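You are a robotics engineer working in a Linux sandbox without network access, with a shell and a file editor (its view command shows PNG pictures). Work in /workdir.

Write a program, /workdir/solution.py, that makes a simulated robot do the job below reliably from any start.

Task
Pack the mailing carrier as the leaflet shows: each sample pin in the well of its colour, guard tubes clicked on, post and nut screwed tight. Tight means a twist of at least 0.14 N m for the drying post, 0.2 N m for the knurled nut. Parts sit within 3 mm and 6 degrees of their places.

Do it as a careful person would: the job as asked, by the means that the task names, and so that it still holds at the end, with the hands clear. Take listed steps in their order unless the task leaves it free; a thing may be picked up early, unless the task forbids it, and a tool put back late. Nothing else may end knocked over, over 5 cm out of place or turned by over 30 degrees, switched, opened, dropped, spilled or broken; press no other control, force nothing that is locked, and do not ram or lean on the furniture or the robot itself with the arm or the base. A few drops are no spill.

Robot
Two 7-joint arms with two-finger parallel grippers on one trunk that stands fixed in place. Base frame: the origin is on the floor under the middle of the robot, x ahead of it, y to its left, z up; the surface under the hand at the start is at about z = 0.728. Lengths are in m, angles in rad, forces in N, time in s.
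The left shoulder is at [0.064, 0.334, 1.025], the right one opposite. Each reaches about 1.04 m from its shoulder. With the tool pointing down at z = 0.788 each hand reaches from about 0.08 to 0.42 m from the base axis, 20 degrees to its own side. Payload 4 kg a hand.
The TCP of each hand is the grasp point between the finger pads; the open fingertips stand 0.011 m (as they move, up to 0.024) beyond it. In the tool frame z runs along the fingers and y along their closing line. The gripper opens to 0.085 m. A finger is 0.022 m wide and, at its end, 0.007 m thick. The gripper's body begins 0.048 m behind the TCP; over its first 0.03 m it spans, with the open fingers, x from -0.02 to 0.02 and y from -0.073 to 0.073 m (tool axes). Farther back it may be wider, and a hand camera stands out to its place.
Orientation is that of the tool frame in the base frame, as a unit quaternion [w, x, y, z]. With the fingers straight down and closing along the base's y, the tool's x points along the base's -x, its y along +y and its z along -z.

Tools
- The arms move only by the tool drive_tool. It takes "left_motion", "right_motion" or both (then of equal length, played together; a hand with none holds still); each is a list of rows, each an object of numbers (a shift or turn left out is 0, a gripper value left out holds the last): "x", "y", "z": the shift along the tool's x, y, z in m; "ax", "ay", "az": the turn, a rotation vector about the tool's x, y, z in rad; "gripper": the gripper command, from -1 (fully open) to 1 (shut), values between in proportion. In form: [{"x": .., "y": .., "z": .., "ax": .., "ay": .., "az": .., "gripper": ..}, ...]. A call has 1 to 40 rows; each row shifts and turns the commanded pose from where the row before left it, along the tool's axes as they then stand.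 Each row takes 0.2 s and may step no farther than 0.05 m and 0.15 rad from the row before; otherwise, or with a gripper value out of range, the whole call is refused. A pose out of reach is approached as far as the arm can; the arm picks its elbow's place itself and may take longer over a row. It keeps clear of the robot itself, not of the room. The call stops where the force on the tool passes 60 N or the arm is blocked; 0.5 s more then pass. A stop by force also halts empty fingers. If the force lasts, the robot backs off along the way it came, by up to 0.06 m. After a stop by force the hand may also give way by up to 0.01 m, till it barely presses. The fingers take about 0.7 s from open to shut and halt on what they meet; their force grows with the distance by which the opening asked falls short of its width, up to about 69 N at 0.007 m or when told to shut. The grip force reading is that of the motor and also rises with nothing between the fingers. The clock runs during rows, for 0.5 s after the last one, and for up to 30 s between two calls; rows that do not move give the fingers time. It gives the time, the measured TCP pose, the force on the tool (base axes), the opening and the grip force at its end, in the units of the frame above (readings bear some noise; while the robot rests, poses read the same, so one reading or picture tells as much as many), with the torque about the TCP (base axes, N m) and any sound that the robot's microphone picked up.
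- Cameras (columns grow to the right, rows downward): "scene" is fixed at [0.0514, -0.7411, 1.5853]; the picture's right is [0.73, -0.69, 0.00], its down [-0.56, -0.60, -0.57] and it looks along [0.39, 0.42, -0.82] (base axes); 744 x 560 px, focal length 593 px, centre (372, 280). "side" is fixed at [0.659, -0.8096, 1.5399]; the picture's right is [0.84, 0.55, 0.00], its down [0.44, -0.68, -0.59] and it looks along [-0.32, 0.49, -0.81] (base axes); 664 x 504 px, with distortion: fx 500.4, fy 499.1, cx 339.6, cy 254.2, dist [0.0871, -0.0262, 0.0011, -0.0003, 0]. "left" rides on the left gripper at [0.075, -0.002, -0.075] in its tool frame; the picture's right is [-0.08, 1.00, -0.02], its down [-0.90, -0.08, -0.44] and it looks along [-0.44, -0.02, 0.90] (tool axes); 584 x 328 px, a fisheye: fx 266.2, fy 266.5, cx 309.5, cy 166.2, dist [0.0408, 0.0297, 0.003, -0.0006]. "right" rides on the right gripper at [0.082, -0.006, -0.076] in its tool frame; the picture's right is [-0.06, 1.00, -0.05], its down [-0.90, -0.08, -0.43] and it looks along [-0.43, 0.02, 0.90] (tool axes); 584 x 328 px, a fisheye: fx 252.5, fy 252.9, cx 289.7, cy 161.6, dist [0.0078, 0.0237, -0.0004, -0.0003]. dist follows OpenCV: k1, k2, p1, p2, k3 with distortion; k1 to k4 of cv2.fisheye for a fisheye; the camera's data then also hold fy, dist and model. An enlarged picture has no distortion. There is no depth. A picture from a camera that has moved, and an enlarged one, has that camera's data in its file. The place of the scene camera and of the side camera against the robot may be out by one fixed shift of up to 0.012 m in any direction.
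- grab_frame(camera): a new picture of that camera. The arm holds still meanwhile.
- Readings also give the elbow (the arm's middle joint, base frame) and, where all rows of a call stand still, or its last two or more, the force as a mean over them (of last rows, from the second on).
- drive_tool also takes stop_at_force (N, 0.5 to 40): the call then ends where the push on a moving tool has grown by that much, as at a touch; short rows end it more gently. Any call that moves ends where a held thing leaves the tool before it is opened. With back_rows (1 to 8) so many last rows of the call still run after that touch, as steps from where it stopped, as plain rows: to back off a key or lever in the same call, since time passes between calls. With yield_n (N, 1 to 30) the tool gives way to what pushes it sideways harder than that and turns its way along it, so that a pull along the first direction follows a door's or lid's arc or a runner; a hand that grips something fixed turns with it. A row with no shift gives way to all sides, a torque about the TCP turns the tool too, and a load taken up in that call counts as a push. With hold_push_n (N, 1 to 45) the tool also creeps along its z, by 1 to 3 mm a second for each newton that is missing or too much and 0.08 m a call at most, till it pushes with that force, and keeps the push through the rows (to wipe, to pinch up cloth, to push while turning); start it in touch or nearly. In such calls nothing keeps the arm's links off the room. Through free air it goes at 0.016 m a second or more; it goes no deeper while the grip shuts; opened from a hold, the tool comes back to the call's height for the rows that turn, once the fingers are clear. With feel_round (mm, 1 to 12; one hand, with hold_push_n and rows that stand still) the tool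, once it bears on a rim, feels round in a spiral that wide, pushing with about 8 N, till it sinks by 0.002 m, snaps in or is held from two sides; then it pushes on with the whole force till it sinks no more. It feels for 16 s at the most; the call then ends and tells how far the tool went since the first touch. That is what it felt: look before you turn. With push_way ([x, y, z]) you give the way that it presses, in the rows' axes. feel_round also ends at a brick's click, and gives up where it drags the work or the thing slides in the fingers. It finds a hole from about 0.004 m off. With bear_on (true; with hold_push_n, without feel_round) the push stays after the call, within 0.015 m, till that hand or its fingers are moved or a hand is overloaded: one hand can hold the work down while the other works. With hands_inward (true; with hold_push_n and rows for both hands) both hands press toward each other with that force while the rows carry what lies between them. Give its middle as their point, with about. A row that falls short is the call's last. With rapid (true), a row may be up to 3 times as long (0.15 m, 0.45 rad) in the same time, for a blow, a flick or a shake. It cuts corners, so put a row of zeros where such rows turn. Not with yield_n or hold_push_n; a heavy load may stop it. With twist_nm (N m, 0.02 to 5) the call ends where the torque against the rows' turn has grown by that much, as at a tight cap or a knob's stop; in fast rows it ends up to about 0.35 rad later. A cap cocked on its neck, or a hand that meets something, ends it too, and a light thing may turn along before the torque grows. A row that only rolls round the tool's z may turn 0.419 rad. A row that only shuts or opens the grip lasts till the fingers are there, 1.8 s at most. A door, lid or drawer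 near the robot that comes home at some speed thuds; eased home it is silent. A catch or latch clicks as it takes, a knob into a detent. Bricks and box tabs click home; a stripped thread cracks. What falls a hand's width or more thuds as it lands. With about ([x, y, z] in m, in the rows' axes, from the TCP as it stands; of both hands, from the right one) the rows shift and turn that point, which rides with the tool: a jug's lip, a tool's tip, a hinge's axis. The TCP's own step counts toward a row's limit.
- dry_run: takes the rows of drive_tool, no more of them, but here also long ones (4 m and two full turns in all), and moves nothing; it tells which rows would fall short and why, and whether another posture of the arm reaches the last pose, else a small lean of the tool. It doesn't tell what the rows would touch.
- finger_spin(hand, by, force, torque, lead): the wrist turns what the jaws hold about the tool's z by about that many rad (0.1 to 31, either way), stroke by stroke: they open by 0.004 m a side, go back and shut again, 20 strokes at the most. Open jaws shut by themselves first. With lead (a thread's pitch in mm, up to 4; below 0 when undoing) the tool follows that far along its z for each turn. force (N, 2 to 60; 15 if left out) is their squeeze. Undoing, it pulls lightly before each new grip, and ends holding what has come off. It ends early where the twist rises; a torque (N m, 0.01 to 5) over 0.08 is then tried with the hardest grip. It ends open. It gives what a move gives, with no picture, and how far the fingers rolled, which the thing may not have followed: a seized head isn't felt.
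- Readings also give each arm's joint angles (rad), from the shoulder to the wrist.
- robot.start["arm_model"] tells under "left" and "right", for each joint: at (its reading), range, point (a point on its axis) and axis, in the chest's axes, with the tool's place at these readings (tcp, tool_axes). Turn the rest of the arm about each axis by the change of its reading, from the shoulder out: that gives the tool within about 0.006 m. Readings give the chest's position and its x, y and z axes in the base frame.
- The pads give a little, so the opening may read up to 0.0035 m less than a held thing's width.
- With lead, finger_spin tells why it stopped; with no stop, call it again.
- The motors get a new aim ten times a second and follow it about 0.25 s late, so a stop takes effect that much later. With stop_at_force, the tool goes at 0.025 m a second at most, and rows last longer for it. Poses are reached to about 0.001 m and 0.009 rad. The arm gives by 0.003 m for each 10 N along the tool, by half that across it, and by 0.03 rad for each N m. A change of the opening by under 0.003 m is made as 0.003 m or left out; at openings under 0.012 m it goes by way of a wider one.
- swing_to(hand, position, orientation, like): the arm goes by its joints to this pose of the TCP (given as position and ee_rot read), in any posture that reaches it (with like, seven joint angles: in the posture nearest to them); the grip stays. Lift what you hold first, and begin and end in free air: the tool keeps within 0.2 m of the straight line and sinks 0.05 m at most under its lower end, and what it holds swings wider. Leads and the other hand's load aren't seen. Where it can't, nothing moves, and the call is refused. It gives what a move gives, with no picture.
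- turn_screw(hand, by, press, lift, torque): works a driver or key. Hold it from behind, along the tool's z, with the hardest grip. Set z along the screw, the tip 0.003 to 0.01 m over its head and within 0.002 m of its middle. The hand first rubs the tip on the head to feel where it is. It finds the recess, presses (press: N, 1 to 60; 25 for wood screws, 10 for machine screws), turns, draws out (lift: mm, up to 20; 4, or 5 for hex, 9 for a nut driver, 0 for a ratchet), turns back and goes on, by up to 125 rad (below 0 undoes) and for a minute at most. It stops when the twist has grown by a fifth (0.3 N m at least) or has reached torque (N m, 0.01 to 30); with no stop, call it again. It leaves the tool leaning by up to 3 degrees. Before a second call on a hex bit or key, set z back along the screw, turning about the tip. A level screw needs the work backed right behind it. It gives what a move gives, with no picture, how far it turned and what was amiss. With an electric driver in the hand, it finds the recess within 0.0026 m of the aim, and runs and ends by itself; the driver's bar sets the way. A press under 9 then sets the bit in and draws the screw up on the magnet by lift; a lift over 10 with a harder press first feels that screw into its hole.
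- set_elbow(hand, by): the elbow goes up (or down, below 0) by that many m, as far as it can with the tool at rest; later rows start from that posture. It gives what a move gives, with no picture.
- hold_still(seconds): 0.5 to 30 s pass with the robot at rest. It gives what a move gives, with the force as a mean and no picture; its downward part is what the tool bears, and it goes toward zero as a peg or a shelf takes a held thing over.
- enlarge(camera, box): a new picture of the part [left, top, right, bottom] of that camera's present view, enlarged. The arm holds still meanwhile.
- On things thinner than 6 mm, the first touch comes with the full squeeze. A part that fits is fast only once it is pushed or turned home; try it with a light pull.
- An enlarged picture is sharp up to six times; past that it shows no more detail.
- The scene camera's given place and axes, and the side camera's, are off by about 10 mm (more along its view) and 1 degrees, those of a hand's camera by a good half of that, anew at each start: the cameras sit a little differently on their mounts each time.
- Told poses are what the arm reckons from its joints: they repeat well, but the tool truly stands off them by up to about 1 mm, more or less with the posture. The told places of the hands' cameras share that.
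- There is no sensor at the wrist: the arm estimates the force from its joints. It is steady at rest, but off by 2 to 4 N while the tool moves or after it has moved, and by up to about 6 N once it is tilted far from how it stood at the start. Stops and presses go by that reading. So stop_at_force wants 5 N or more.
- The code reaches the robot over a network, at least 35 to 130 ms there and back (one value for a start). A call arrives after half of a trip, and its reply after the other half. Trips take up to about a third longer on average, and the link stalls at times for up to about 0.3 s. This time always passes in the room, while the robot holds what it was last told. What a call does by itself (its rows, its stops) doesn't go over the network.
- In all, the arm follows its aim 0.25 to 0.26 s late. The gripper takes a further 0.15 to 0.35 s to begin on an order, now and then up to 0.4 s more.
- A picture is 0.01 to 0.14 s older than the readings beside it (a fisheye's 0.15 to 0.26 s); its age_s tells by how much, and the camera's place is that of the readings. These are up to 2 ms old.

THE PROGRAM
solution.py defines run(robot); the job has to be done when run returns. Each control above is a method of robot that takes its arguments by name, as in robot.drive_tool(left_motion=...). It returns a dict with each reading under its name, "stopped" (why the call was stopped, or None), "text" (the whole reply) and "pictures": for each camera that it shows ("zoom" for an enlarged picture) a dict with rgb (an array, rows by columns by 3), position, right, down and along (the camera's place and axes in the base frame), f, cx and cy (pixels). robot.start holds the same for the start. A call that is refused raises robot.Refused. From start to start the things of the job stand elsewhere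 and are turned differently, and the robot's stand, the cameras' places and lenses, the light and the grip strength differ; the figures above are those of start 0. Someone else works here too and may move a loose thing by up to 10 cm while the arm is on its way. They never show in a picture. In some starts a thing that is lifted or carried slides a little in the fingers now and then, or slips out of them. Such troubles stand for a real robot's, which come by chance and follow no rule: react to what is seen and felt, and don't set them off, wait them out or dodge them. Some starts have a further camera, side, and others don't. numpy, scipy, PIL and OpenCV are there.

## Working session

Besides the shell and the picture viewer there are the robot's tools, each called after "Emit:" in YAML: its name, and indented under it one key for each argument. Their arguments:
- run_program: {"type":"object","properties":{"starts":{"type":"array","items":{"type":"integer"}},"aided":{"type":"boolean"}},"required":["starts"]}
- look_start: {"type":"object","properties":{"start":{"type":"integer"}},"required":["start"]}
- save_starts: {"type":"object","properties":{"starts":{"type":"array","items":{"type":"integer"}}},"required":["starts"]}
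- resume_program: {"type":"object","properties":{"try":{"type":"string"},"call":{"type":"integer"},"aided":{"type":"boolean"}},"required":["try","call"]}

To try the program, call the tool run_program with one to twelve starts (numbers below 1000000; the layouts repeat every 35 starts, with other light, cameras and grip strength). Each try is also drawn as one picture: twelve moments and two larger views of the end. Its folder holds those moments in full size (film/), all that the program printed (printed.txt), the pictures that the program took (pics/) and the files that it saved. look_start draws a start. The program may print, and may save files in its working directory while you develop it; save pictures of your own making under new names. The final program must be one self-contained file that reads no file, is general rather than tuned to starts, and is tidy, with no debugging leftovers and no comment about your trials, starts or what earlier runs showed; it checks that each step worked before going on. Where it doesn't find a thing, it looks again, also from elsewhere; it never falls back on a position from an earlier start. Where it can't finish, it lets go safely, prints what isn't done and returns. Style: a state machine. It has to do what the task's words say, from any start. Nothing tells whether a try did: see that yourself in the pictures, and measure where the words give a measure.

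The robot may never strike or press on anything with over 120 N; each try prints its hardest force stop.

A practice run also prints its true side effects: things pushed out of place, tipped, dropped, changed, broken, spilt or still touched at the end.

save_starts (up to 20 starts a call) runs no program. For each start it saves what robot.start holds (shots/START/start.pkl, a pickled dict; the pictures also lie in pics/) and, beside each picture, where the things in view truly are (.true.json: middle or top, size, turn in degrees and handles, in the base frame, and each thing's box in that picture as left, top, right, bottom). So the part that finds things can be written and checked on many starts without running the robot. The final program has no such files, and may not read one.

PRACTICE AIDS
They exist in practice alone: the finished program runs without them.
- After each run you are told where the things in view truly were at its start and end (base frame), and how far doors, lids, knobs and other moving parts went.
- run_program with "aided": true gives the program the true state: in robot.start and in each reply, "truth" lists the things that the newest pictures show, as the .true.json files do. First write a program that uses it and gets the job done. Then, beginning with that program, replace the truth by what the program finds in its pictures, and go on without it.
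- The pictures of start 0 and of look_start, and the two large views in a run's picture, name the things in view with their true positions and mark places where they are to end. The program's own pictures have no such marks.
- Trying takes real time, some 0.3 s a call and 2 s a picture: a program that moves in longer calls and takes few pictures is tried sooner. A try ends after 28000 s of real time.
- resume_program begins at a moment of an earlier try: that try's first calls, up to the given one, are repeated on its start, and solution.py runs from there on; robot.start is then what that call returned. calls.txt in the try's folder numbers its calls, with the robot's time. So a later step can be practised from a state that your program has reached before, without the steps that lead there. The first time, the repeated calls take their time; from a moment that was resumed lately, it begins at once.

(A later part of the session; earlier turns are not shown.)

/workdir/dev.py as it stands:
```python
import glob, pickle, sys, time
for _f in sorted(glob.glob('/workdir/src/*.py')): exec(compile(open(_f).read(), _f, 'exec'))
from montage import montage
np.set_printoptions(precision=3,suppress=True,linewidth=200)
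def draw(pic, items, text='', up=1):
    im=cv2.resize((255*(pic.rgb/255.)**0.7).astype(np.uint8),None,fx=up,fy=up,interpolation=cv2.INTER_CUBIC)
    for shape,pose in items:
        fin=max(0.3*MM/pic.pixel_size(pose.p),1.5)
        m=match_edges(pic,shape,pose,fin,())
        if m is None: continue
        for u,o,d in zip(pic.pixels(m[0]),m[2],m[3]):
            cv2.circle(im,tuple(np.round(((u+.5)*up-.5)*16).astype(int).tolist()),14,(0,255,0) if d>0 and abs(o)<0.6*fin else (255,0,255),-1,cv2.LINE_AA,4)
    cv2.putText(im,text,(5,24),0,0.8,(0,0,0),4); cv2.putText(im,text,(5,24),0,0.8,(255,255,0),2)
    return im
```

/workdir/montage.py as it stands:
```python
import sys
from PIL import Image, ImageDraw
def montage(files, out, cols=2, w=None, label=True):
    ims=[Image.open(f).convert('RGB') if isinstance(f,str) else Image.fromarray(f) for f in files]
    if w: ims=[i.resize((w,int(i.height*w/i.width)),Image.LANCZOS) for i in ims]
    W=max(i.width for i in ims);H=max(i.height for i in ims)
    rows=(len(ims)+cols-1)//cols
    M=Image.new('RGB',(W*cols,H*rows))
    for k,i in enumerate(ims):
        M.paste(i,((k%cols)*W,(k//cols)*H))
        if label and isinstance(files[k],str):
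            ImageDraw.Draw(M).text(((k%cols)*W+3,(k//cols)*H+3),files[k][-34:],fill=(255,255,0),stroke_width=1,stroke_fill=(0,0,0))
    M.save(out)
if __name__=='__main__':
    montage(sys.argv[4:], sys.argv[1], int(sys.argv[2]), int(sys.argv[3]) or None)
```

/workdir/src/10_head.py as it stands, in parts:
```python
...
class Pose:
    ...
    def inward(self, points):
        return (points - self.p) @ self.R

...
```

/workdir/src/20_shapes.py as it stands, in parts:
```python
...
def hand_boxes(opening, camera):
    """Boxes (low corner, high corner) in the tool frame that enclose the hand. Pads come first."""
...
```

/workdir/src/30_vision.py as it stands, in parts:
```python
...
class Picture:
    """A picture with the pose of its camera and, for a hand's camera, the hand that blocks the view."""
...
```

View /workdir/runs/006_start1/film.png

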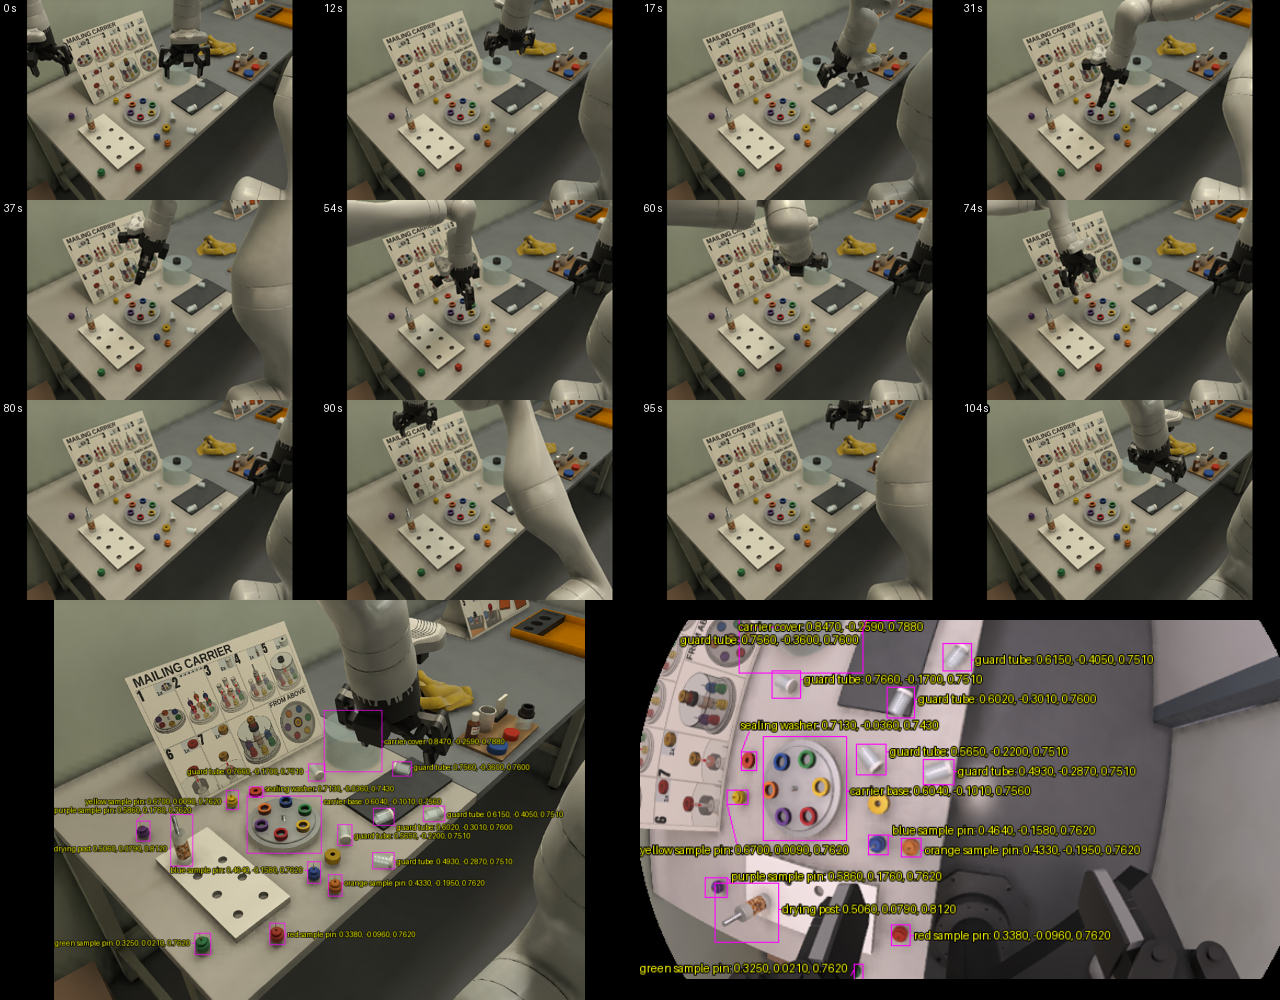

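Emit:
run_program:
  starts: [0,2,3,4,5,6,7,8,9,10,11]

```text
start 0: the program ran to its end; ended at 99 s after 79 calls; force stops 0; side effects: none; picture: runs/007_start0/film.png
truly, at the start (base frame, m): carrier base middle [0.508, -0.238, 0.744], turned 107.0 degrees; red sample pin middle [0.277, -0.045, 0.75], turned -95.0 degrees; yellow sample pin middle [0.29, -0.21, 0.75], turned 69.0 degrees; green sample pin middle [0.35, -0.288, 0.75], turned 89.0 degrees; blue sample pin middle [0.311, 0.006, 0.75], turned 91.0 degrees; orange sample pin middle [0.303, -0.282, 0.75], turned -94.0 degrees; purple sample pin middle [0.406, 0.02, 0.75], turned -94.0 degrees; carrier cover middle [0.574, -0.406, 0.775], turned -75.0 degrees; sealing washer middle [0.274, -0.46, 0.732], turned 46.0 degrees; guard tube middle [0.316, -0.524, 0.739], turned 103.0 degrees; guard tube middle [0.544, -0.57, 0.739], turned -30.0 degrees; guard tube middle [0.522, -0.625, 0.739], turned -49.0 degrees; guard tube middle [0.36, -0.196, 0.739], turned 161.0 degrees; guard tube middle [0.299, -0.413, 0.739], turned 99.0 degrees; guard tube middle [0.375, -0.454, 0.749], turned 158.0 degrees; drying post middle [0.504, -0.068, 0.798], turned -54.0 degrees
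truly, at the end (base frame, m): carrier base middle [0.508, -0.238, 0.744], turned 107.0 degrees; red sample pin middle [0.277, -0.045, 0.75], turned -95.0 degrees; yellow sample pin middle [0.29, -0.21, 0.75], turned 69.0 degrees; green sample pin middle [0.35, -0.288, 0.75], turned 89.0 degrees; blue sample pin middle [0.311, 0.006, 0.75], turned 91.0 degrees; orange sample pin middle [0.303, -0.282, 0.75], turned -94.0 degrees; purple sample pin middle [0.406, 0.02, 0.75], turned -94.0 degrees; carrier cover middle [0.574, -0.406, 0.775], turned -75.0 degrees; sealing washer middle [0.274, -0.46, 0.732], turned 46.0 degrees; guard tube middle [0.316, -0.524, 0.739], turned 103.0 degrees; guard tube middle [0.544, -0.57, 0.739], turned -30.0 degrees; guard tube middle [0.522, -0.625, 0.739], turned -49.0 degrees; guard tube middle [0.36, -0.196, 0.739], turned 161.0 degrees; guard tube middle [0.299, -0.413, 0.739], turned 99.0 degrees; guard tube middle [0.375, -0.454, 0.749], turned 158.0 degrees; drying post middle [0.504, -0.068, 0.798], turned -54.0 degrees
[ 0.5097 -0.2381  0.7262] 1.0097237579918543 [(array([-3.5246, -5.0298, -4.76  ]), array([ 6.2689, -2.7525,  5.6496])), (array([-1.5609,  1.2062,  4.4325]), array([ 4.4601, -2.7667,  5.0189]))] 69.9
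real 102 {'drive_tool': 61, 'swing_to': 4, 'enlarge': 34} cpu 4

start 2: the program ran to its end; ended at 110 s after 82 calls; force stops 0; side effects: none; picture: runs/007_start2/film.png
truly, at the start (base frame, m): carrier base middle [0.657, -0.017, 0.752], turned 35.0 degrees; red sample pin middle [0.787, 0.003, 0.758], turned -139.0 degrees; yellow sample pin middle [0.538, -0.064, 0.758], turned -103.0 degrees; green sample pin middle [0.573, 0.258, 0.758], turned 47.0 degrees; blue sample pin middle [0.355, -0.042, 0.758], turned -59.0 degrees; orange sample pin middle [0.343, 0.037, 0.758], turned -130.0 degrees; purple sample pin middle [0.49, -0.209, 0.758], turned 69.0 degrees; carrier cover middle [0.781, -0.12, 0.782], turned -137.0 degrees; sealing washer middle [0.692, 0.133, 0.74], turned 38.0 degrees; guard tube middle [0.59, -0.218, 0.747], turned 100.0 degrees; guard tube middle [0.474, -0.138, 0.747], turned 27.0 degrees; guard tube middle [0.533, -0.268, 0.747], turned 32.0 degrees; guard tube middle [0.67, -0.168, 0.747], turned -48.0 degrees; guard tube middle [0.46, -0.047, 0.747], turned 81.0 degrees; guard tube middle [0.671, -0.223, 0.757], turned -2.0 degrees; drying post middle [0.561, 0.126, 0.804], turned 130.0 degrees
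truly, at the end (base frame, m): carrier base middle [0.657, -0.017, 0.752], turned 35.0 degrees; red sample pin middle [0.787, 0.003, 0.758], turned -139.0 degrees; yellow sample pin middle [0.538, -0.064, 0.758], turned -103.0 degrees; green sample pin middle [0.573, 0.258, 0.758], turned 47.0 degrees; blue sample pin middle [0.355, -0.042, 0.758], turned -59.0 degrees; orange sample pin middle [0.343, 0.037, 0.758], turned -130.0 degrees; purple sample pin middle [0.49, -0.209, 0.758], turned 69.0 degrees; carrier cover middle [0.781, -0.12, 0.782], turned -137.0 degrees; sealing washer middle [0.692, 0.133, 0.74], turned 38.0 degrees; guard tube middle [0.59, -0.218, 0.747], turned 100.0 degrees; guard tube middle [0.474, -0.138, 0.747], turned 27.0 degrees; guard tube middle [0.533, -0.268, 0.747], turned 32.0 degrees; guard tube middle [0.67, -0.168, 0.747], turned -48.0 degrees; guard tube middle [0.46, -0.047, 0.747], turned 81.0 degrees; guard tube middle [0.671, -0.223, 0.757], turned -2.0 degrees; drying post middle [0.561, 0.126, 0.804], turned 130.0 degrees
[ 0.6559 -0.0179  0.7362] 0.9858151506801822 [(array([ 0.506 , -0.8626,  4.0343]), array([-1.9688, -0.1886, -1.1677])), (array([-2.7947, -0.8276, -5.4432]), array([ 0.5264, -6.4553,  4.0764]))] 78.1
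real 109 {'drive_tool': 63, 'enlarge': 37, 'swing_to': 7} cpu 4

start 3: the program ran to its end; ended at 112 s after 81 calls; force stops 0; side effects: none; picture: runs/007_start3/film.png
truly, at the start (base frame, m): carrier base middle [0.595, 0.075, 0.74], turned -52.0 degrees; red sample pin middle [0.608, 0.242, 0.746], turned -144.0 degrees; yellow sample pin middle [0.393, 0.247, 0.746], turned -71.0 degrees; green sample pin middle [0.313, 0.078, 0.746], turned 130.0 degrees; blue sample pin middle [0.413, -0.013, 0.746], turned 123.0 degrees; orange sample pin middle [0.483, -0.096, 0.746], turned 54.0 degrees; purple sample pin middle [0.634, 0.187, 0.746], turned -37.0 degrees; carrier cover middle [0.765, -0.039, 0.772], turned -60.0 degrees; sealing washer middle [0.508, -0.056, 0.727], turned 143.0 degrees; guard tube middle [0.859, -0.109, 0.734], turned 87.0 degrees; guard tube middle [0.504, -0.02, 0.734], turned -82.0 degrees; guard tube middle [0.699, -0.171, 0.739], turned 70.0 degrees; guard tube middle [0.748, 0.071, 0.734], turned 1.0 degrees; guard tube middle [0.468, 0.034, 0.734], turned -26.0 degrees; guard tube middle [0.7, 0.141, 0.734], turned 140.0 degrees; drying post middle [0.519, 0.218, 0.796], turned 0.0 degrees
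truly, at the end (base frame, m): carrier base middle [0.595, 0.075, 0.74], turned -52.0 degrees; red sample pin middle [0.608, 0.242, 0.746], turned -144.0 degrees; yellow sample pin middle [0.393, 0.247, 0.746], turned -71.0 degrees; green sample pin middle [0.313, 0.078, 0.746], turned 130.0 degrees; blue sample pin middle [0.413, -0.013, 0.746], turned 123.0 degrees; orange sample pin middle [0.483, -0.096, 0.746], turned 54.0 degrees; purple sample pin middle [0.634, 0.187, 0.746], turned -37.0 degrees; carrier cover middle [0.765, -0.039, 0.772], turned -60.0 degrees; sealing washer middle [0.508, -0.056, 0.727], turned 143.0 degrees; guard tube middle [0.859, -0.109, 0.734], turned 87.0 degrees; guard tube middle [0.504, -0.02, 0.734], turned -82.0 degrees; guard tube middle [0.699, -0.171, 0.739], turned 70.0 degrees; guard tube middle [0.748, 0.071, 0.734], turned 1.0 degrees; guard tube middle [0.468, 0.034, 0.734], turned -26.0 degrees; guard tube middle [0.7, 0.141, 0.734], turned 140.0 degrees; drying post middle [0.519, 0.218, 0.796], turned 0.0 degrees
[0.5952 0.0753 0.7229] 1.0643492440589972 [(array([3.3844, 1.1533, 2.8732]), array([-3.7672,  4.3966,  3.3383])), (array([ -2.4212,   4.0371, -12.508 ]), array([-1.7244,  3.7174, 12.2222]))] 66.8
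real 111 {'drive_tool': 71, 'enlarge': 32, 'swing_to': 5} cpu 4

start 4: the program ran to its end; ended at 118 s after 86 calls; force stops 0; side effects: none; picture: runs/007_start4/film.png
truly, at the start (base frame, m): carrier base middle [0.563, -0.004, 0.75], turned -53.0 degrees; red sample pin middle [0.459, 0.224, 0.756], turned 89.0 degrees; yellow sample pin middle [0.528, -0.15, 0.756], turned 145.0 degrees; green sample pin middle [0.685, 0.076, 0.756], turned -18.0 degrees; blue sample pin middle [0.298, 0.001, 0.756], turned -92.0 degrees; orange sample pin middle [0.47, -0.098, 0.756], turned 46.0 degrees; purple sample pin middle [0.588, 0.199, 0.756], turned -159.0 degrees; carrier cover middle [0.836, -0.184, 0.781], turned -169.0 degrees; sealing washer middle [0.372, -0.016, 0.738], turned -38.0 degrees; guard tube middle [0.754, -0.04, 0.745], turned -151.0 degrees; guard tube middle [0.65, -0.187, 0.756], turned 48.0 degrees; guard tube middle [0.752, -0.292, 0.756], turned 174.0 degrees; guard tube middle [0.396, -0.142, 0.745], turned -162.0 degrees; guard tube middle [0.559, -0.199, 0.745], turned 20.0 degrees; guard tube middle [0.624, -0.369, 0.745], turned -68.0 degrees; drying post middle [0.531, 0.143, 0.804], turned -120.0 degrees
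truly, at the end (base frame, m): carrier base middle [0.563, -0.004, 0.75], turned -53.0 degrees; red sample pin middle [0.459, 0.224, 0.756], turned 89.0 degrees; yellow sample pin middle [0.528, -0.15, 0.756], turned 145.0 degrees; green sample pin middle [0.685, 0.076, 0.756], turned -18.0 degrees; blue sample pin middle [0.298, 0.001, 0.756], turned -92.0 degrees; orange sample pin middle [0.47, -0.098, 0.756], turned 46.0 degrees; purple sample pin middle [0.588, 0.199, 0.756], turned -159.0 degrees; carrier cover middle [0.836, -0.184, 0.781], turned -169.0 degrees; sealing washer middle [0.372, -0.016, 0.738], turned -38.0 degrees; guard tube middle [0.754, -0.04, 0.745], turned -151.0 degrees; guard tube middle [0.65, -0.187, 0.756], turned 48.0 degrees; guard tube middle [0.752, -0.292, 0.756], turned 174.0 degrees; guard tube middle [0.396, -0.142, 0.745], turned -162.0 degrees; guard tube middle [0.559, -0.199, 0.745], turned 20.0 degrees; guard tube middle [0.624, -0.369, 0.745], turned -68.0 degrees; drying post middle [0.531, 0.143, 0.804], turned -120.0 degrees
[ 0.5633 -0.003   0.7337] 1.0077123022498473 [(array([-0.2329,  5.5835,  2.7242]), array([ 8.4599, -5.3366, -5.8641])), (array([-8.8274, -1.0354,  3.6228]), array([ 8.6334, -7.9424, -2.8953]))] 69.9
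real 117 {'drive_tool': 71, 'swing_to': 6, 'enlarge': 37} cpu 4

start 5: the program ran to its end; ended at 131 s after 89 calls; force stops 0; side effects: none; picture: runs/007_start5/film.png
truly, at the start (base frame, m): carrier base middle [0.623, -0.06, 0.737], turned 153.0 degrees; red sample pin middle [0.323, 0.037, 0.743], turned -90.0 degrees; yellow sample pin middle [0.49, -0.096, 0.743], turned 110.0 degrees; green sample pin middle [0.457, 0.164, 0.743], turned -15.0 degrees; blue sample pin middle [0.392, 0.065, 0.743], turned 8.0 degrees; orange sample pin middle [0.528, -0.151, 0.743], turned 173.0 degrees; purple sample pin middle [0.358, -0.112, 0.743], turned 68.0 degrees; carrier cover middle [0.785, -0.201, 0.767], turned 46.0 degrees; sealing washer middle [0.524, -0.195, 0.725], turned -157.0 degrees; guard tube middle [0.642, -0.325, 0.742], turned -61.0 degrees; guard tube middle [0.469, -0.213, 0.732], turned -31.0 degrees; guard tube middle [0.717, -0.423, 0.732], turned -70.0 degrees; guard tube middle [0.562, -0.311, 0.732], turned -75.0 degrees; guard tube middle [0.726, -0.345, 0.742], turned 36.0 degrees; guard tube middle [0.611, -0.417, 0.732], turned -48.0 degrees; drying post middle [0.501, 0.039, 0.79], turned -106.0 degrees
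truly, at the end (base frame, m): carrier base middle [0.623, -0.06, 0.737], turned 153.0 degrees; red sample pin middle [0.323, 0.037, 0.743], turned -90.0 degrees; yellow sample pin middle [0.49, -0.096, 0.743], turned 110.0 degrees; green sample pin middle [0.457, 0.164, 0.743], turned -15.0 degrees; blue sample pin middle [0.392, 0.065, 0.743], turned 8.0 degrees; orange sample pin middle [0.528, -0.151, 0.743], turned 173.0 degrees; purple sample pin middle [0.358, -0.112, 0.743], turned 68.0 degrees; carrier cover middle [0.785, -0.201, 0.767], turned 46.0 degrees; sealing washer middle [0.524, -0.195, 0.725], turned -157.0 degrees; guard tube middle [0.642, -0.325, 0.742], turned -61.0 degrees; guard tube middle [0.469, -0.213, 0.732], turned -31.0 degrees; guard tube middle [0.717, -0.423, 0.732], turned -70.0 degrees; guard tube middle [0.562, -0.311, 0.732], turned -75.0 degrees; guard tube middle [0.726, -0.345, 0.742], turned 36.0 degrees; guard tube middle [0.611, -0.417, 0.732], turned -48.0 degrees; drying post middle [0.501, 0.039, 0.79], turned -106.0 degrees
[ 0.6231 -0.059   0.7203] 0.9997524965435983 [(array([-0.5228, -3.4175,  1.7079]), array([14.929 , -9.8173,  4.2831])), (array([-4.2915, -0.6109,  1.8989]), array([ 5.2976, -0.052 ,  0.1069]))] 91.2
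real 127 {'drive_tool': 79, 'enlarge': 38, 'swing_to': 7} cpu 4

start 6: the program ran to its end; ended at 104 s after 85 calls; force stops 0; side effects: none; picture: runs/007_start6/film.png
truly, at the start (base frame, m): carrier base middle [0.664, 0.049, 0.754], turned -30.0 degrees; red sample pin middle [0.551, -0.084, 0.76], turned 104.0 degrees; yellow sample pin middle [0.434, 0.002, 0.76], turned 24.0 degrees; green sample pin middle [0.538, 0.011, 0.76], turned -98.0 degrees; blue sample pin middle [0.755, 0.16, 0.76], turned -178.0 degrees; orange sample pin middle [0.564, 0.325, 0.76], turned 20.0 degrees; purple sample pin middle [0.687, 0.201, 0.76], turned 14.0 degrees; carrier cover middle [0.904, -0.094, 0.785], turned 0.0 degrees; sealing washer middle [0.366, 0.143, 0.742], turned -8.0 degrees; guard tube middle [0.489, -0.016, 0.749], turned -58.0 degrees; guard tube middle [0.722, -0.29, 0.749], turned -169.0 degrees; guard tube middle [0.602, -0.046, 0.749], turned 179.0 degrees; guard tube middle [0.632, -0.206, 0.749], turned 66.0 degrees; guard tube middle [0.856, 0.044, 0.749], turned 60.0 degrees; guard tube middle [0.747, -0.343, 0.749], turned 47.0 degrees; drying post middle [0.536, 0.237, 0.808], turned 25.0 degrees
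truly, at the end (base frame, m): carrier base middle [0.664, 0.049, 0.754], turned -30.0 degrees; red sample pin middle [0.551, -0.084, 0.76], turned 104.0 degrees; yellow sample pin middle [0.434, 0.002, 0.76], turned 24.0 degrees; green sample pin middle [0.538, 0.011, 0.76], turned -98.0 degrees; blue sample pin middle [0.755, 0.16, 0.76], turned -178.0 degrees; orange sample pin middle [0.564, 0.325, 0.76], turned 20.0 degrees; purple sample pin middle [0.687, 0.201, 0.76], turned 14.0 degrees; carrier cover middle [0.904, -0.094, 0.785], turned 0.0 degrees; sealing washer middle [0.366, 0.143, 0.742], turned -8.0 degrees; guard tube middle [0.489, -0.016, 0.749], turned -58.0 degrees; guard tube middle [0.722, -0.29, 0.749], turned -169.0 degrees; guard tube middle [0.602, -0.046, 0.749], turned 179.0 degrees; guard tube middle [0.632, -0.206, 0.749], turned 66.0 degrees; guard tube middle [0.856, 0.044, 0.749], turned 60.0 degrees; guard tube middle [0.747, -0.343, 0.749], turned 47.0 degrees; drying post middle [0.536, 0.237, 0.808], turned 25.0 degrees
[0.6636 0.0482 0.7392] 1.0109316468620286 [(array([-0.546 , -2.8425, 10.6544]), array([3.3241, 4.554 , 5.3971])), (array([-8.763 ,  7.1589, -7.4942]), array([ 3.0891, -8.5979, -2.2998]))] 74.5
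real 110 {'drive_tool': 61, 'enlarge': 37, 'swing_to': 9} cpu 4

start 7: the program ran to its end; ended at 105 s after 79 calls; force stops 0; side effects: none; picture: runs/007_start7/film.png
truly, at the start (base frame, m): carrier base middle [0.615, 0.014, 0.741], turned -26.0 degrees; red sample pin middle [0.738, 0.034, 0.747], turned 9.0 degrees; yellow sample pin middle [0.37, -0.021, 0.747], turned -6.0 degrees; green sample pin middle [0.513, -0.074, 0.747], turned 55.0 degrees; blue sample pin middle [0.33, 0.121, 0.747], turned 16.0 degrees; orange sample pin middle [0.43, 0.216, 0.747], turned 167.0 degrees; purple sample pin middle [0.546, -0.232, 0.747], turned 76.0 degrees; carrier cover middle [0.788, -0.101, 0.771], turned -27.0 degrees; sealing washer middle [0.277, 0.074, 0.728], turned -42.0 degrees; guard tube middle [0.498, -0.007, 0.735], turned -6.0 degrees; guard tube middle [0.619, -0.162, 0.746], turned 91.0 degrees; guard tube middle [0.509, -0.181, 0.735], turned 87.0 degrees; guard tube middle [0.652, -0.364, 0.735], turned -111.0 degrees; guard tube middle [0.578, -0.112, 0.735], turned -133.0 degrees; guard tube middle [0.443, -0.142, 0.735], turned 135.0 degrees; drying post middle [0.573, 0.185, 0.793], turned 63.0 degrees
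truly, at the end (base frame, m): carrier base middle [0.615, 0.014, 0.741], turned -26.0 degrees; red sample pin middle [0.738, 0.034, 0.747], turned 9.0 degrees; yellow sample pin middle [0.37, -0.021, 0.747], turned -6.0 degrees; green sample pin middle [0.513, -0.074, 0.747], turned 55.0 degrees; blue sample pin middle [0.33, 0.121, 0.747], turned 16.0 degrees; orange sample pin middle [0.43, 0.216, 0.747], turned 167.0 degrees; purple sample pin middle [0.546, -0.232, 0.747], turned 76.0 degrees; carrier cover middle [0.788, -0.101, 0.771], turned -27.0 degrees; sealing washer middle [0.277, 0.074, 0.728], turned -42.0 degrees; guard tube middle [0.498, -0.007, 0.735], turned -6.0 degrees; guard tube middle [0.619, -0.162, 0.746], turned 91.0 degrees; guard tube middle [0.509, -0.181, 0.735], turned 87.0 degrees; guard tube middle [0.652, -0.364, 0.735], turned -111.0 degrees; guard tube middle [0.578, -0.112, 0.735], turned -133.0 degrees; guard tube middle [0.443, -0.142, 0.735], turned 135.0 degrees; drying post middle [0.573, 0.185, 0.793], turned 63.0 degrees
[0.6157 0.0136 0.7246] 0.9963653967631299 [(array([-7.1145,  1.7788,  7.6922]), array([ 2.4695,  9.4697, -8.1562])), (array([-1.5619,  3.6546, -6.6411]), array([-4.4311,  6.2879, 12.204 ]))] 73.0
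real 106 {'drive_tool': 63, 'enlarge': 35, 'swing_to': 4} cpu 4

start 8: the program ran to its end; ended at 113 s after 81 calls; force stops 0; side effects: none; picture: runs/007_start8/film.png
truly, at the start (base frame, m): carrier base middle [0.66, -0.087, 0.754], turned -42.0 degrees; red sample pin middle [0.745, -0.171, 0.76], turned 41.0 degrees; yellow sample pin middle [0.43, -0.217, 0.76], turned -86.0 degrees; green sample pin middle [0.628, 0.022, 0.76], turned 28.0 degrees; blue sample pin middle [0.709, -0.203, 0.76], turned -93.0 degrees; orange sample pin middle [0.548, -0.182, 0.76], turned -121.0 degrees; purple sample pin middle [0.56, -0.39, 0.76], turned 32.0 degrees; carrier cover middle [0.797, -0.294, 0.785], turned 140.0 degrees; sealing washer middle [0.598, -0.186, 0.742], turned -92.0 degrees; guard tube middle [0.786, -0.138, 0.749], turned 26.0 degrees; guard tube middle [0.601, -0.456, 0.749], turned 75.0 degrees; guard tube middle [0.589, -0.222, 0.749], turned -130.0 degrees; guard tube middle [0.493, -0.163, 0.749], turned -128.0 degrees; guard tube middle [0.671, -0.501, 0.749], turned -29.0 degrees; guard tube middle [0.704, -0.264, 0.749], turned 169.0 degrees; drying post middle [0.5, -0.011, 0.808], turned -16.0 degrees
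truly, at the end (base frame, m): carrier base middle [0.66, -0.087, 0.754], turned -42.0 degrees; red sample pin middle [0.745, -0.171, 0.76], turned 41.0 degrees; yellow sample pin middle [0.43, -0.217, 0.76], turned -86.0 degrees; green sample pin middle [0.628, 0.022, 0.76], turned 28.0 degrees; blue sample pin middle [0.709, -0.203, 0.76], turned -93.0 degrees; orange sample pin middle [0.548, -0.182, 0.76], turned -121.0 degrees; purple sample pin middle [0.56, -0.39, 0.76], turned 32.0 degrees; carrier cover middle [0.797, -0.294, 0.785], turned 140.0 degrees; sealing washer middle [0.598, -0.186, 0.742], turned -92.0 degrees; guard tube middle [0.786, -0.138, 0.749], turned 26.0 degrees; guard tube middle [0.601, -0.456, 0.749], turned 75.0 degrees; guard tube middle [0.589, -0.222, 0.749], turned -130.0 degrees; guard tube middle [0.493, -0.163, 0.749], turned -128.0 degrees; guard tube middle [0.671, -0.501, 0.749], turned -29.0 degrees; guard tube middle [0.704, -0.264, 0.749], turned 169.0 degrees; drying post middle [0.5, -0.011, 0.808], turned -16.0 degrees
[ 0.6605 -0.087   0.7375] 1.0102286794766195 [(array([-2.2654,  1.8126,  7.3897]), array([ 6.7915, -1.845 ,  1.8101])), (array([-2.4872,  1.9219,  5.1811]), array([ 0.6603, -5.6293, -9.0927]))] 73.3
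real 111 {'drive_tool': 70, 'enlarge': 33, 'swing_to': 4} cpu 4

start 9: the program ran to its end; ended at 93 s after 81 calls; force stops 0; side effects: none; picture: runs/007_start9/film.png
truly, at the start (base frame, m): carrier base middle [0.634, 0.207, 0.742], turned 58.0 degrees; red sample pin middle [0.38, 0.098, 0.749], turned -19.0 degrees; yellow sample pin middle [0.751, 0.15, 0.749], turned 114.0 degrees; green sample pin middle [0.315, 0.16, 0.749], turned 90.0 degrees; blue sample pin middle [0.346, 0.318, 0.749], turned 60.0 degrees; orange sample pin middle [0.57, 0.398, 0.749], turned 140.0 degrees; purple sample pin middle [0.535, 0.137, 0.749], turned 154.0 degrees; carrier cover middle [0.804, 0.017, 0.775], turned 39.0 degrees; sealing washer middle [0.422, 0.065, 0.729], turned 67.0 degrees; guard tube middle [0.52, 0.037, 0.737], turned 61.0 degrees; guard tube middle [0.506, 0.186, 0.737], turned -89.0 degrees; guard tube middle [0.588, -0.015, 0.746], turned 3.0 degrees; guard tube middle [0.691, 0.109, 0.737], turned 85.0 degrees; guard tube middle [0.761, -0.271, 0.737], turned -42.0 degrees; guard tube middle [0.616, -0.201, 0.737], turned 12.0 degrees; drying post middle [0.492, 0.313, 0.799], turned 80.0 degrees
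truly, at the end (base frame, m): carrier base middle [0.634, 0.207, 0.742], turned 58.0 degrees; red sample pin middle [0.38, 0.098, 0.749], turned -19.0 degrees; yellow sample pin middle [0.751, 0.15, 0.749], turned 114.0 degrees; green sample pin middle [0.315, 0.16, 0.749], turned 90.0 degrees; blue sample pin middle [0.346, 0.318, 0.749], turned 60.0 degrees; orange sample pin middle [0.57, 0.398, 0.749], turned 140.0 degrees; purple sample pin middle [0.535, 0.137, 0.749], turned 154.0 degrees; carrier cover middle [0.804, 0.017, 0.775], turned 39.0 degrees; sealing washer middle [0.422, 0.065, 0.729], turned 67.0 degrees; guard tube middle [0.52, 0.037, 0.737], turned 61.0 degrees; guard tube middle [0.506, 0.186, 0.737], turned -89.0 degrees; guard tube middle [0.588, -0.015, 0.746], turned 3.0 degrees; guard tube middle [0.691, 0.109, 0.737], turned 85.0 degrees; guard tube middle [0.761, -0.271, 0.737], turned -42.0 degrees; guard tube middle [0.616, -0.201, 0.737], turned 12.0 degrees; drying post middle [0.492, 0.313, 0.799], turned 80.0 degrees
[0.6334 0.2068 0.7266] 1.0613495566366458 [(array([12.6796, -1.7746,  5.0575]), array([ 2.2875, -9.2511, -3.8967])), (array([-6.3094,  2.851 ,  6.244 ]), array([14.6814, -6.9165,  4.2685]))] 72.1
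real 102 {'drive_tool': 55, 'swing_to': 7, 'enlarge': 36} cpu 4

start 10: the program ran to its end; ended at 102 s after 84 calls; force stops 0; side effects: none; picture: runs/007_start10/film.png
truly, at the start (base frame, m): carrier base middle [0.492, -0.029, 0.745], turned -65.0 degrees; red sample pin middle [0.452, 0.274, 0.751], turned 2.0 degrees; yellow sample pin middle [0.27, 0.183, 0.751], turned -29.0 degrees; green sample pin middle [0.345, 0.047, 0.751], turned -56.0 degrees; blue sample pin middle [0.474, 0.143, 0.757], turned 69.0 degrees; orange sample pin middle [0.521, 0.257, 0.751], turned 116.0 degrees; purple sample pin middle [0.591, 0.234, 0.751], turned 74.0 degrees; carrier cover middle [0.557, -0.271, 0.775], turned -6.0 degrees; sealing washer middle [0.249, 0.085, 0.733], turned 104.0 degrees; guard tube middle [0.296, -0.246, 0.751], turned 157.0 degrees; guard tube middle [0.266, -0.1, 0.74], turned -40.0 degrees; guard tube middle [0.403, -0.157, 0.751], turned -13.0 degrees; guard tube middle [0.288, 0.069, 0.74], turned -165.0 degrees; guard tube middle [0.34, -0.002, 0.74], turned 88.0 degrees; guard tube middle [0.229, -0.33, 0.74], turned -161.0 degrees; drying post middle [0.538, 0.152, 0.798], turned 174.0 degrees
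truly, at the end (base frame, m): carrier base middle [0.492, -0.029, 0.745], turned -65.0 degrees; red sample pin middle [0.452, 0.274, 0.751], turned 2.0 degrees; yellow sample pin middle [0.27, 0.183, 0.751], turned -29.0 degrees; green sample pin middle [0.345, 0.047, 0.751], turned -56.0 degrees; blue sample pin middle [0.474, 0.143, 0.757], turned 69.0 degrees; orange sample pin middle [0.521, 0.257, 0.751], turned 116.0 degrees; purple sample pin middle [0.591, 0.234, 0.751], turned 74.0 degrees; carrier cover middle [0.557, -0.271, 0.775], turned -6.0 degrees; sealing washer middle [0.249, 0.085, 0.733], turned 104.0 degrees; guard tube middle [0.296, -0.246, 0.751], turned 157.0 degrees; guard tube middle [0.266, -0.1, 0.74], turned -40.0 degrees; guard tube middle [0.403, -0.157, 0.751], turned -13.0 degrees; guard tube middle [0.288, 0.069, 0.74], turned -165.0 degrees; guard tube middle [0.34, -0.002, 0.74], turned 88.0 degrees; guard tube middle [0.229, -0.33, 0.74], turned -161.0 degrees; drying post middle [0.538, 0.152, 0.798], turned 174.0 degrees
[ 0.4909 -0.0285  0.729 ] 0.9959529978081239 [(array([ 4.6378, -0.9606,  2.9781]), array([-7.5559, 10.1026,  5.5145])), (array([ 2.1372,  3.4488, -8.0961]), array([ 9.0434, -4.6815,  8.2281]))] 68.8
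real 108 {'drive_tool': 64, 'enlarge': 35, 'swing_to': 5} cpu 4

start 11: the program ran to its end; ended at 109 s after 81 calls; force stops 0; side effects: none; picture: runs/007_start11/film.png
truly, at the start (base frame, m): carrier base middle [0.606, -0.019, 0.75], turned -41.0 degrees; red sample pin middle [0.432, -0.091, 0.756], turned 14.0 degrees; yellow sample pin middle [0.732, 0.047, 0.756], turned -126.0 degrees; green sample pin middle [0.414, 0.162, 0.756], turned -10.0 degrees; blue sample pin middle [0.487, -0.034, 0.756], turned -142.0 degrees; orange sample pin middle [0.682, 0.106, 0.756], turned -134.0 degrees; purple sample pin middle [0.381, -0.076, 0.756], turned -152.0 degrees; carrier cover middle [0.851, -0.172, 0.78], turned 47.0 degrees; sealing washer middle [0.571, -0.149, 0.738], turned -175.0 degrees; guard tube middle [0.699, -0.25, 0.755], turned 2.0 degrees; guard tube middle [0.482, -0.222, 0.745], turned 27.0 degrees; guard tube middle [0.52, -0.158, 0.745], turned 62.0 degrees; guard tube middle [0.481, -0.107, 0.745], turned -24.0 degrees; guard tube middle [0.606, -0.313, 0.745], turned 123.0 degrees; guard tube middle [0.608, -0.357, 0.745], turned -124.0 degrees; drying post middle [0.544, 0.17, 0.803], turned 42.0 degrees
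truly, at the end (base frame, m): carrier base middle [0.606, -0.019, 0.75], turned -41.0 degrees; red sample pin middle [0.432, -0.091, 0.756], turned 14.0 degrees; yellow sample pin middle [0.732, 0.047, 0.756], turned -126.0 degrees; green sample pin middle [0.414, 0.162, 0.756], turned -10.0 degrees; blue sample pin middle [0.487, -0.034, 0.756], turned -142.0 degrees; orange sample pin middle [0.682, 0.106, 0.756], turned -134.0 degrees; purple sample pin middle [0.381, -0.076, 0.756], turned -152.0 degrees; carrier cover middle [0.851, -0.172, 0.78], turned 47.0 degrees; sealing washer middle [0.571, -0.149, 0.738], turned -175.0 degrees; guard tube middle [0.699, -0.25, 0.755], turned 2.0 degrees; guard tube middle [0.482, -0.222, 0.745], turned 27.0 degrees; guard tube middle [0.52, -0.158, 0.745], turned 62.0 degrees; guard tube middle [0.481, -0.107, 0.745], turned -24.0 degrees; guard tube middle [0.606, -0.313, 0.745], turned 123.0 degrees; guard tube middle [0.608, -0.357, 0.745], turned -124.0 degrees; drying post middle [0.544, 0.17, 0.803], turned 42.0 degrees
[ 0.6063 -0.0186  0.7356] 1.0048350270229471 [(array([-2.1755,  4.9308, -2.8606]), array([ 0.6175, -8.857 , -1.697 ])), (array([ 0.3791, -0.0226,  5.6639]), array([ 0.6859, -2.6385, -9.9285]))] 70.6
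real 110 {'drive_tool': 69, 'enlarge': 33, 'swing_to': 5} cpu 4
```

```bash
cd /workdir
cat >> dev.py <<'EOF'
from PIL import Image
import os
def load(run):
    if isinstance(run,int): run='/workdir/runs/'+('006_start1' if run==1 else f'007_start{run}')
    P,extra=pickle.load(open(run+'/pics.pkl','rb'))
    files=sorted(glob.glob(run+'/pics/*_zoom.png'),key=lambda f:int(os.path.basename(f).split('_')[0]))
    out=[]
    for m in P:
        if m['n']>len(files): break
        d=dict(m['data']); d['rgb']=np.array(Image.open(files[m['n']-1]).convert('RGB'))
        cam,tool=Pose(*m['cam']),Pose(*m['tool'])
        pic=Picture(d,cam,tool,hand_boxes(m['opening'],tool.inward(cam.p))[:9]); pic.meta=m; pic.n=m['n']; pic.file=files[m['n']-1]
        out.append(pic)
    return out,extra
EOF
cat > tmp/a.py <<'EOF'
exec(open('/workdir/dev.py').read())
pics,extra=load(1)
S=[p for p in pics if p.meta['radius']==0.125]
montage([p.rgb for p in S],'tmp/m.png',4,400)
EOF
python3 tmp/a.py; ls -la --time-style=full-iso runs/007_start*/spy.txt | awk '{print $7,$9}'
```

```text
12:58:03.234048893 runs/007_start0/spy.txt
12:57:34.122047665 runs/007_start10/spy.txt
12:58:06.138049016 runs/007_start11/spy.txt
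12:57:06.190046487 runs/007_start2/spy.txt
12:58:07.618049078 runs/007_start3/spy.txt
12:57:42.930048037 runs/007_start4/spy.txt
12:57:29.162047456 runs/007_start5/spy.txt
12:57:34.562047684 runs/007_start6/spy.txt
12:57:03.942046392 runs/007_start7/spy.txt
12:57:08.586137822 runs/007_start8/spy.txt
12:57:39.826047906 runs/007_start9/spy.txt
```

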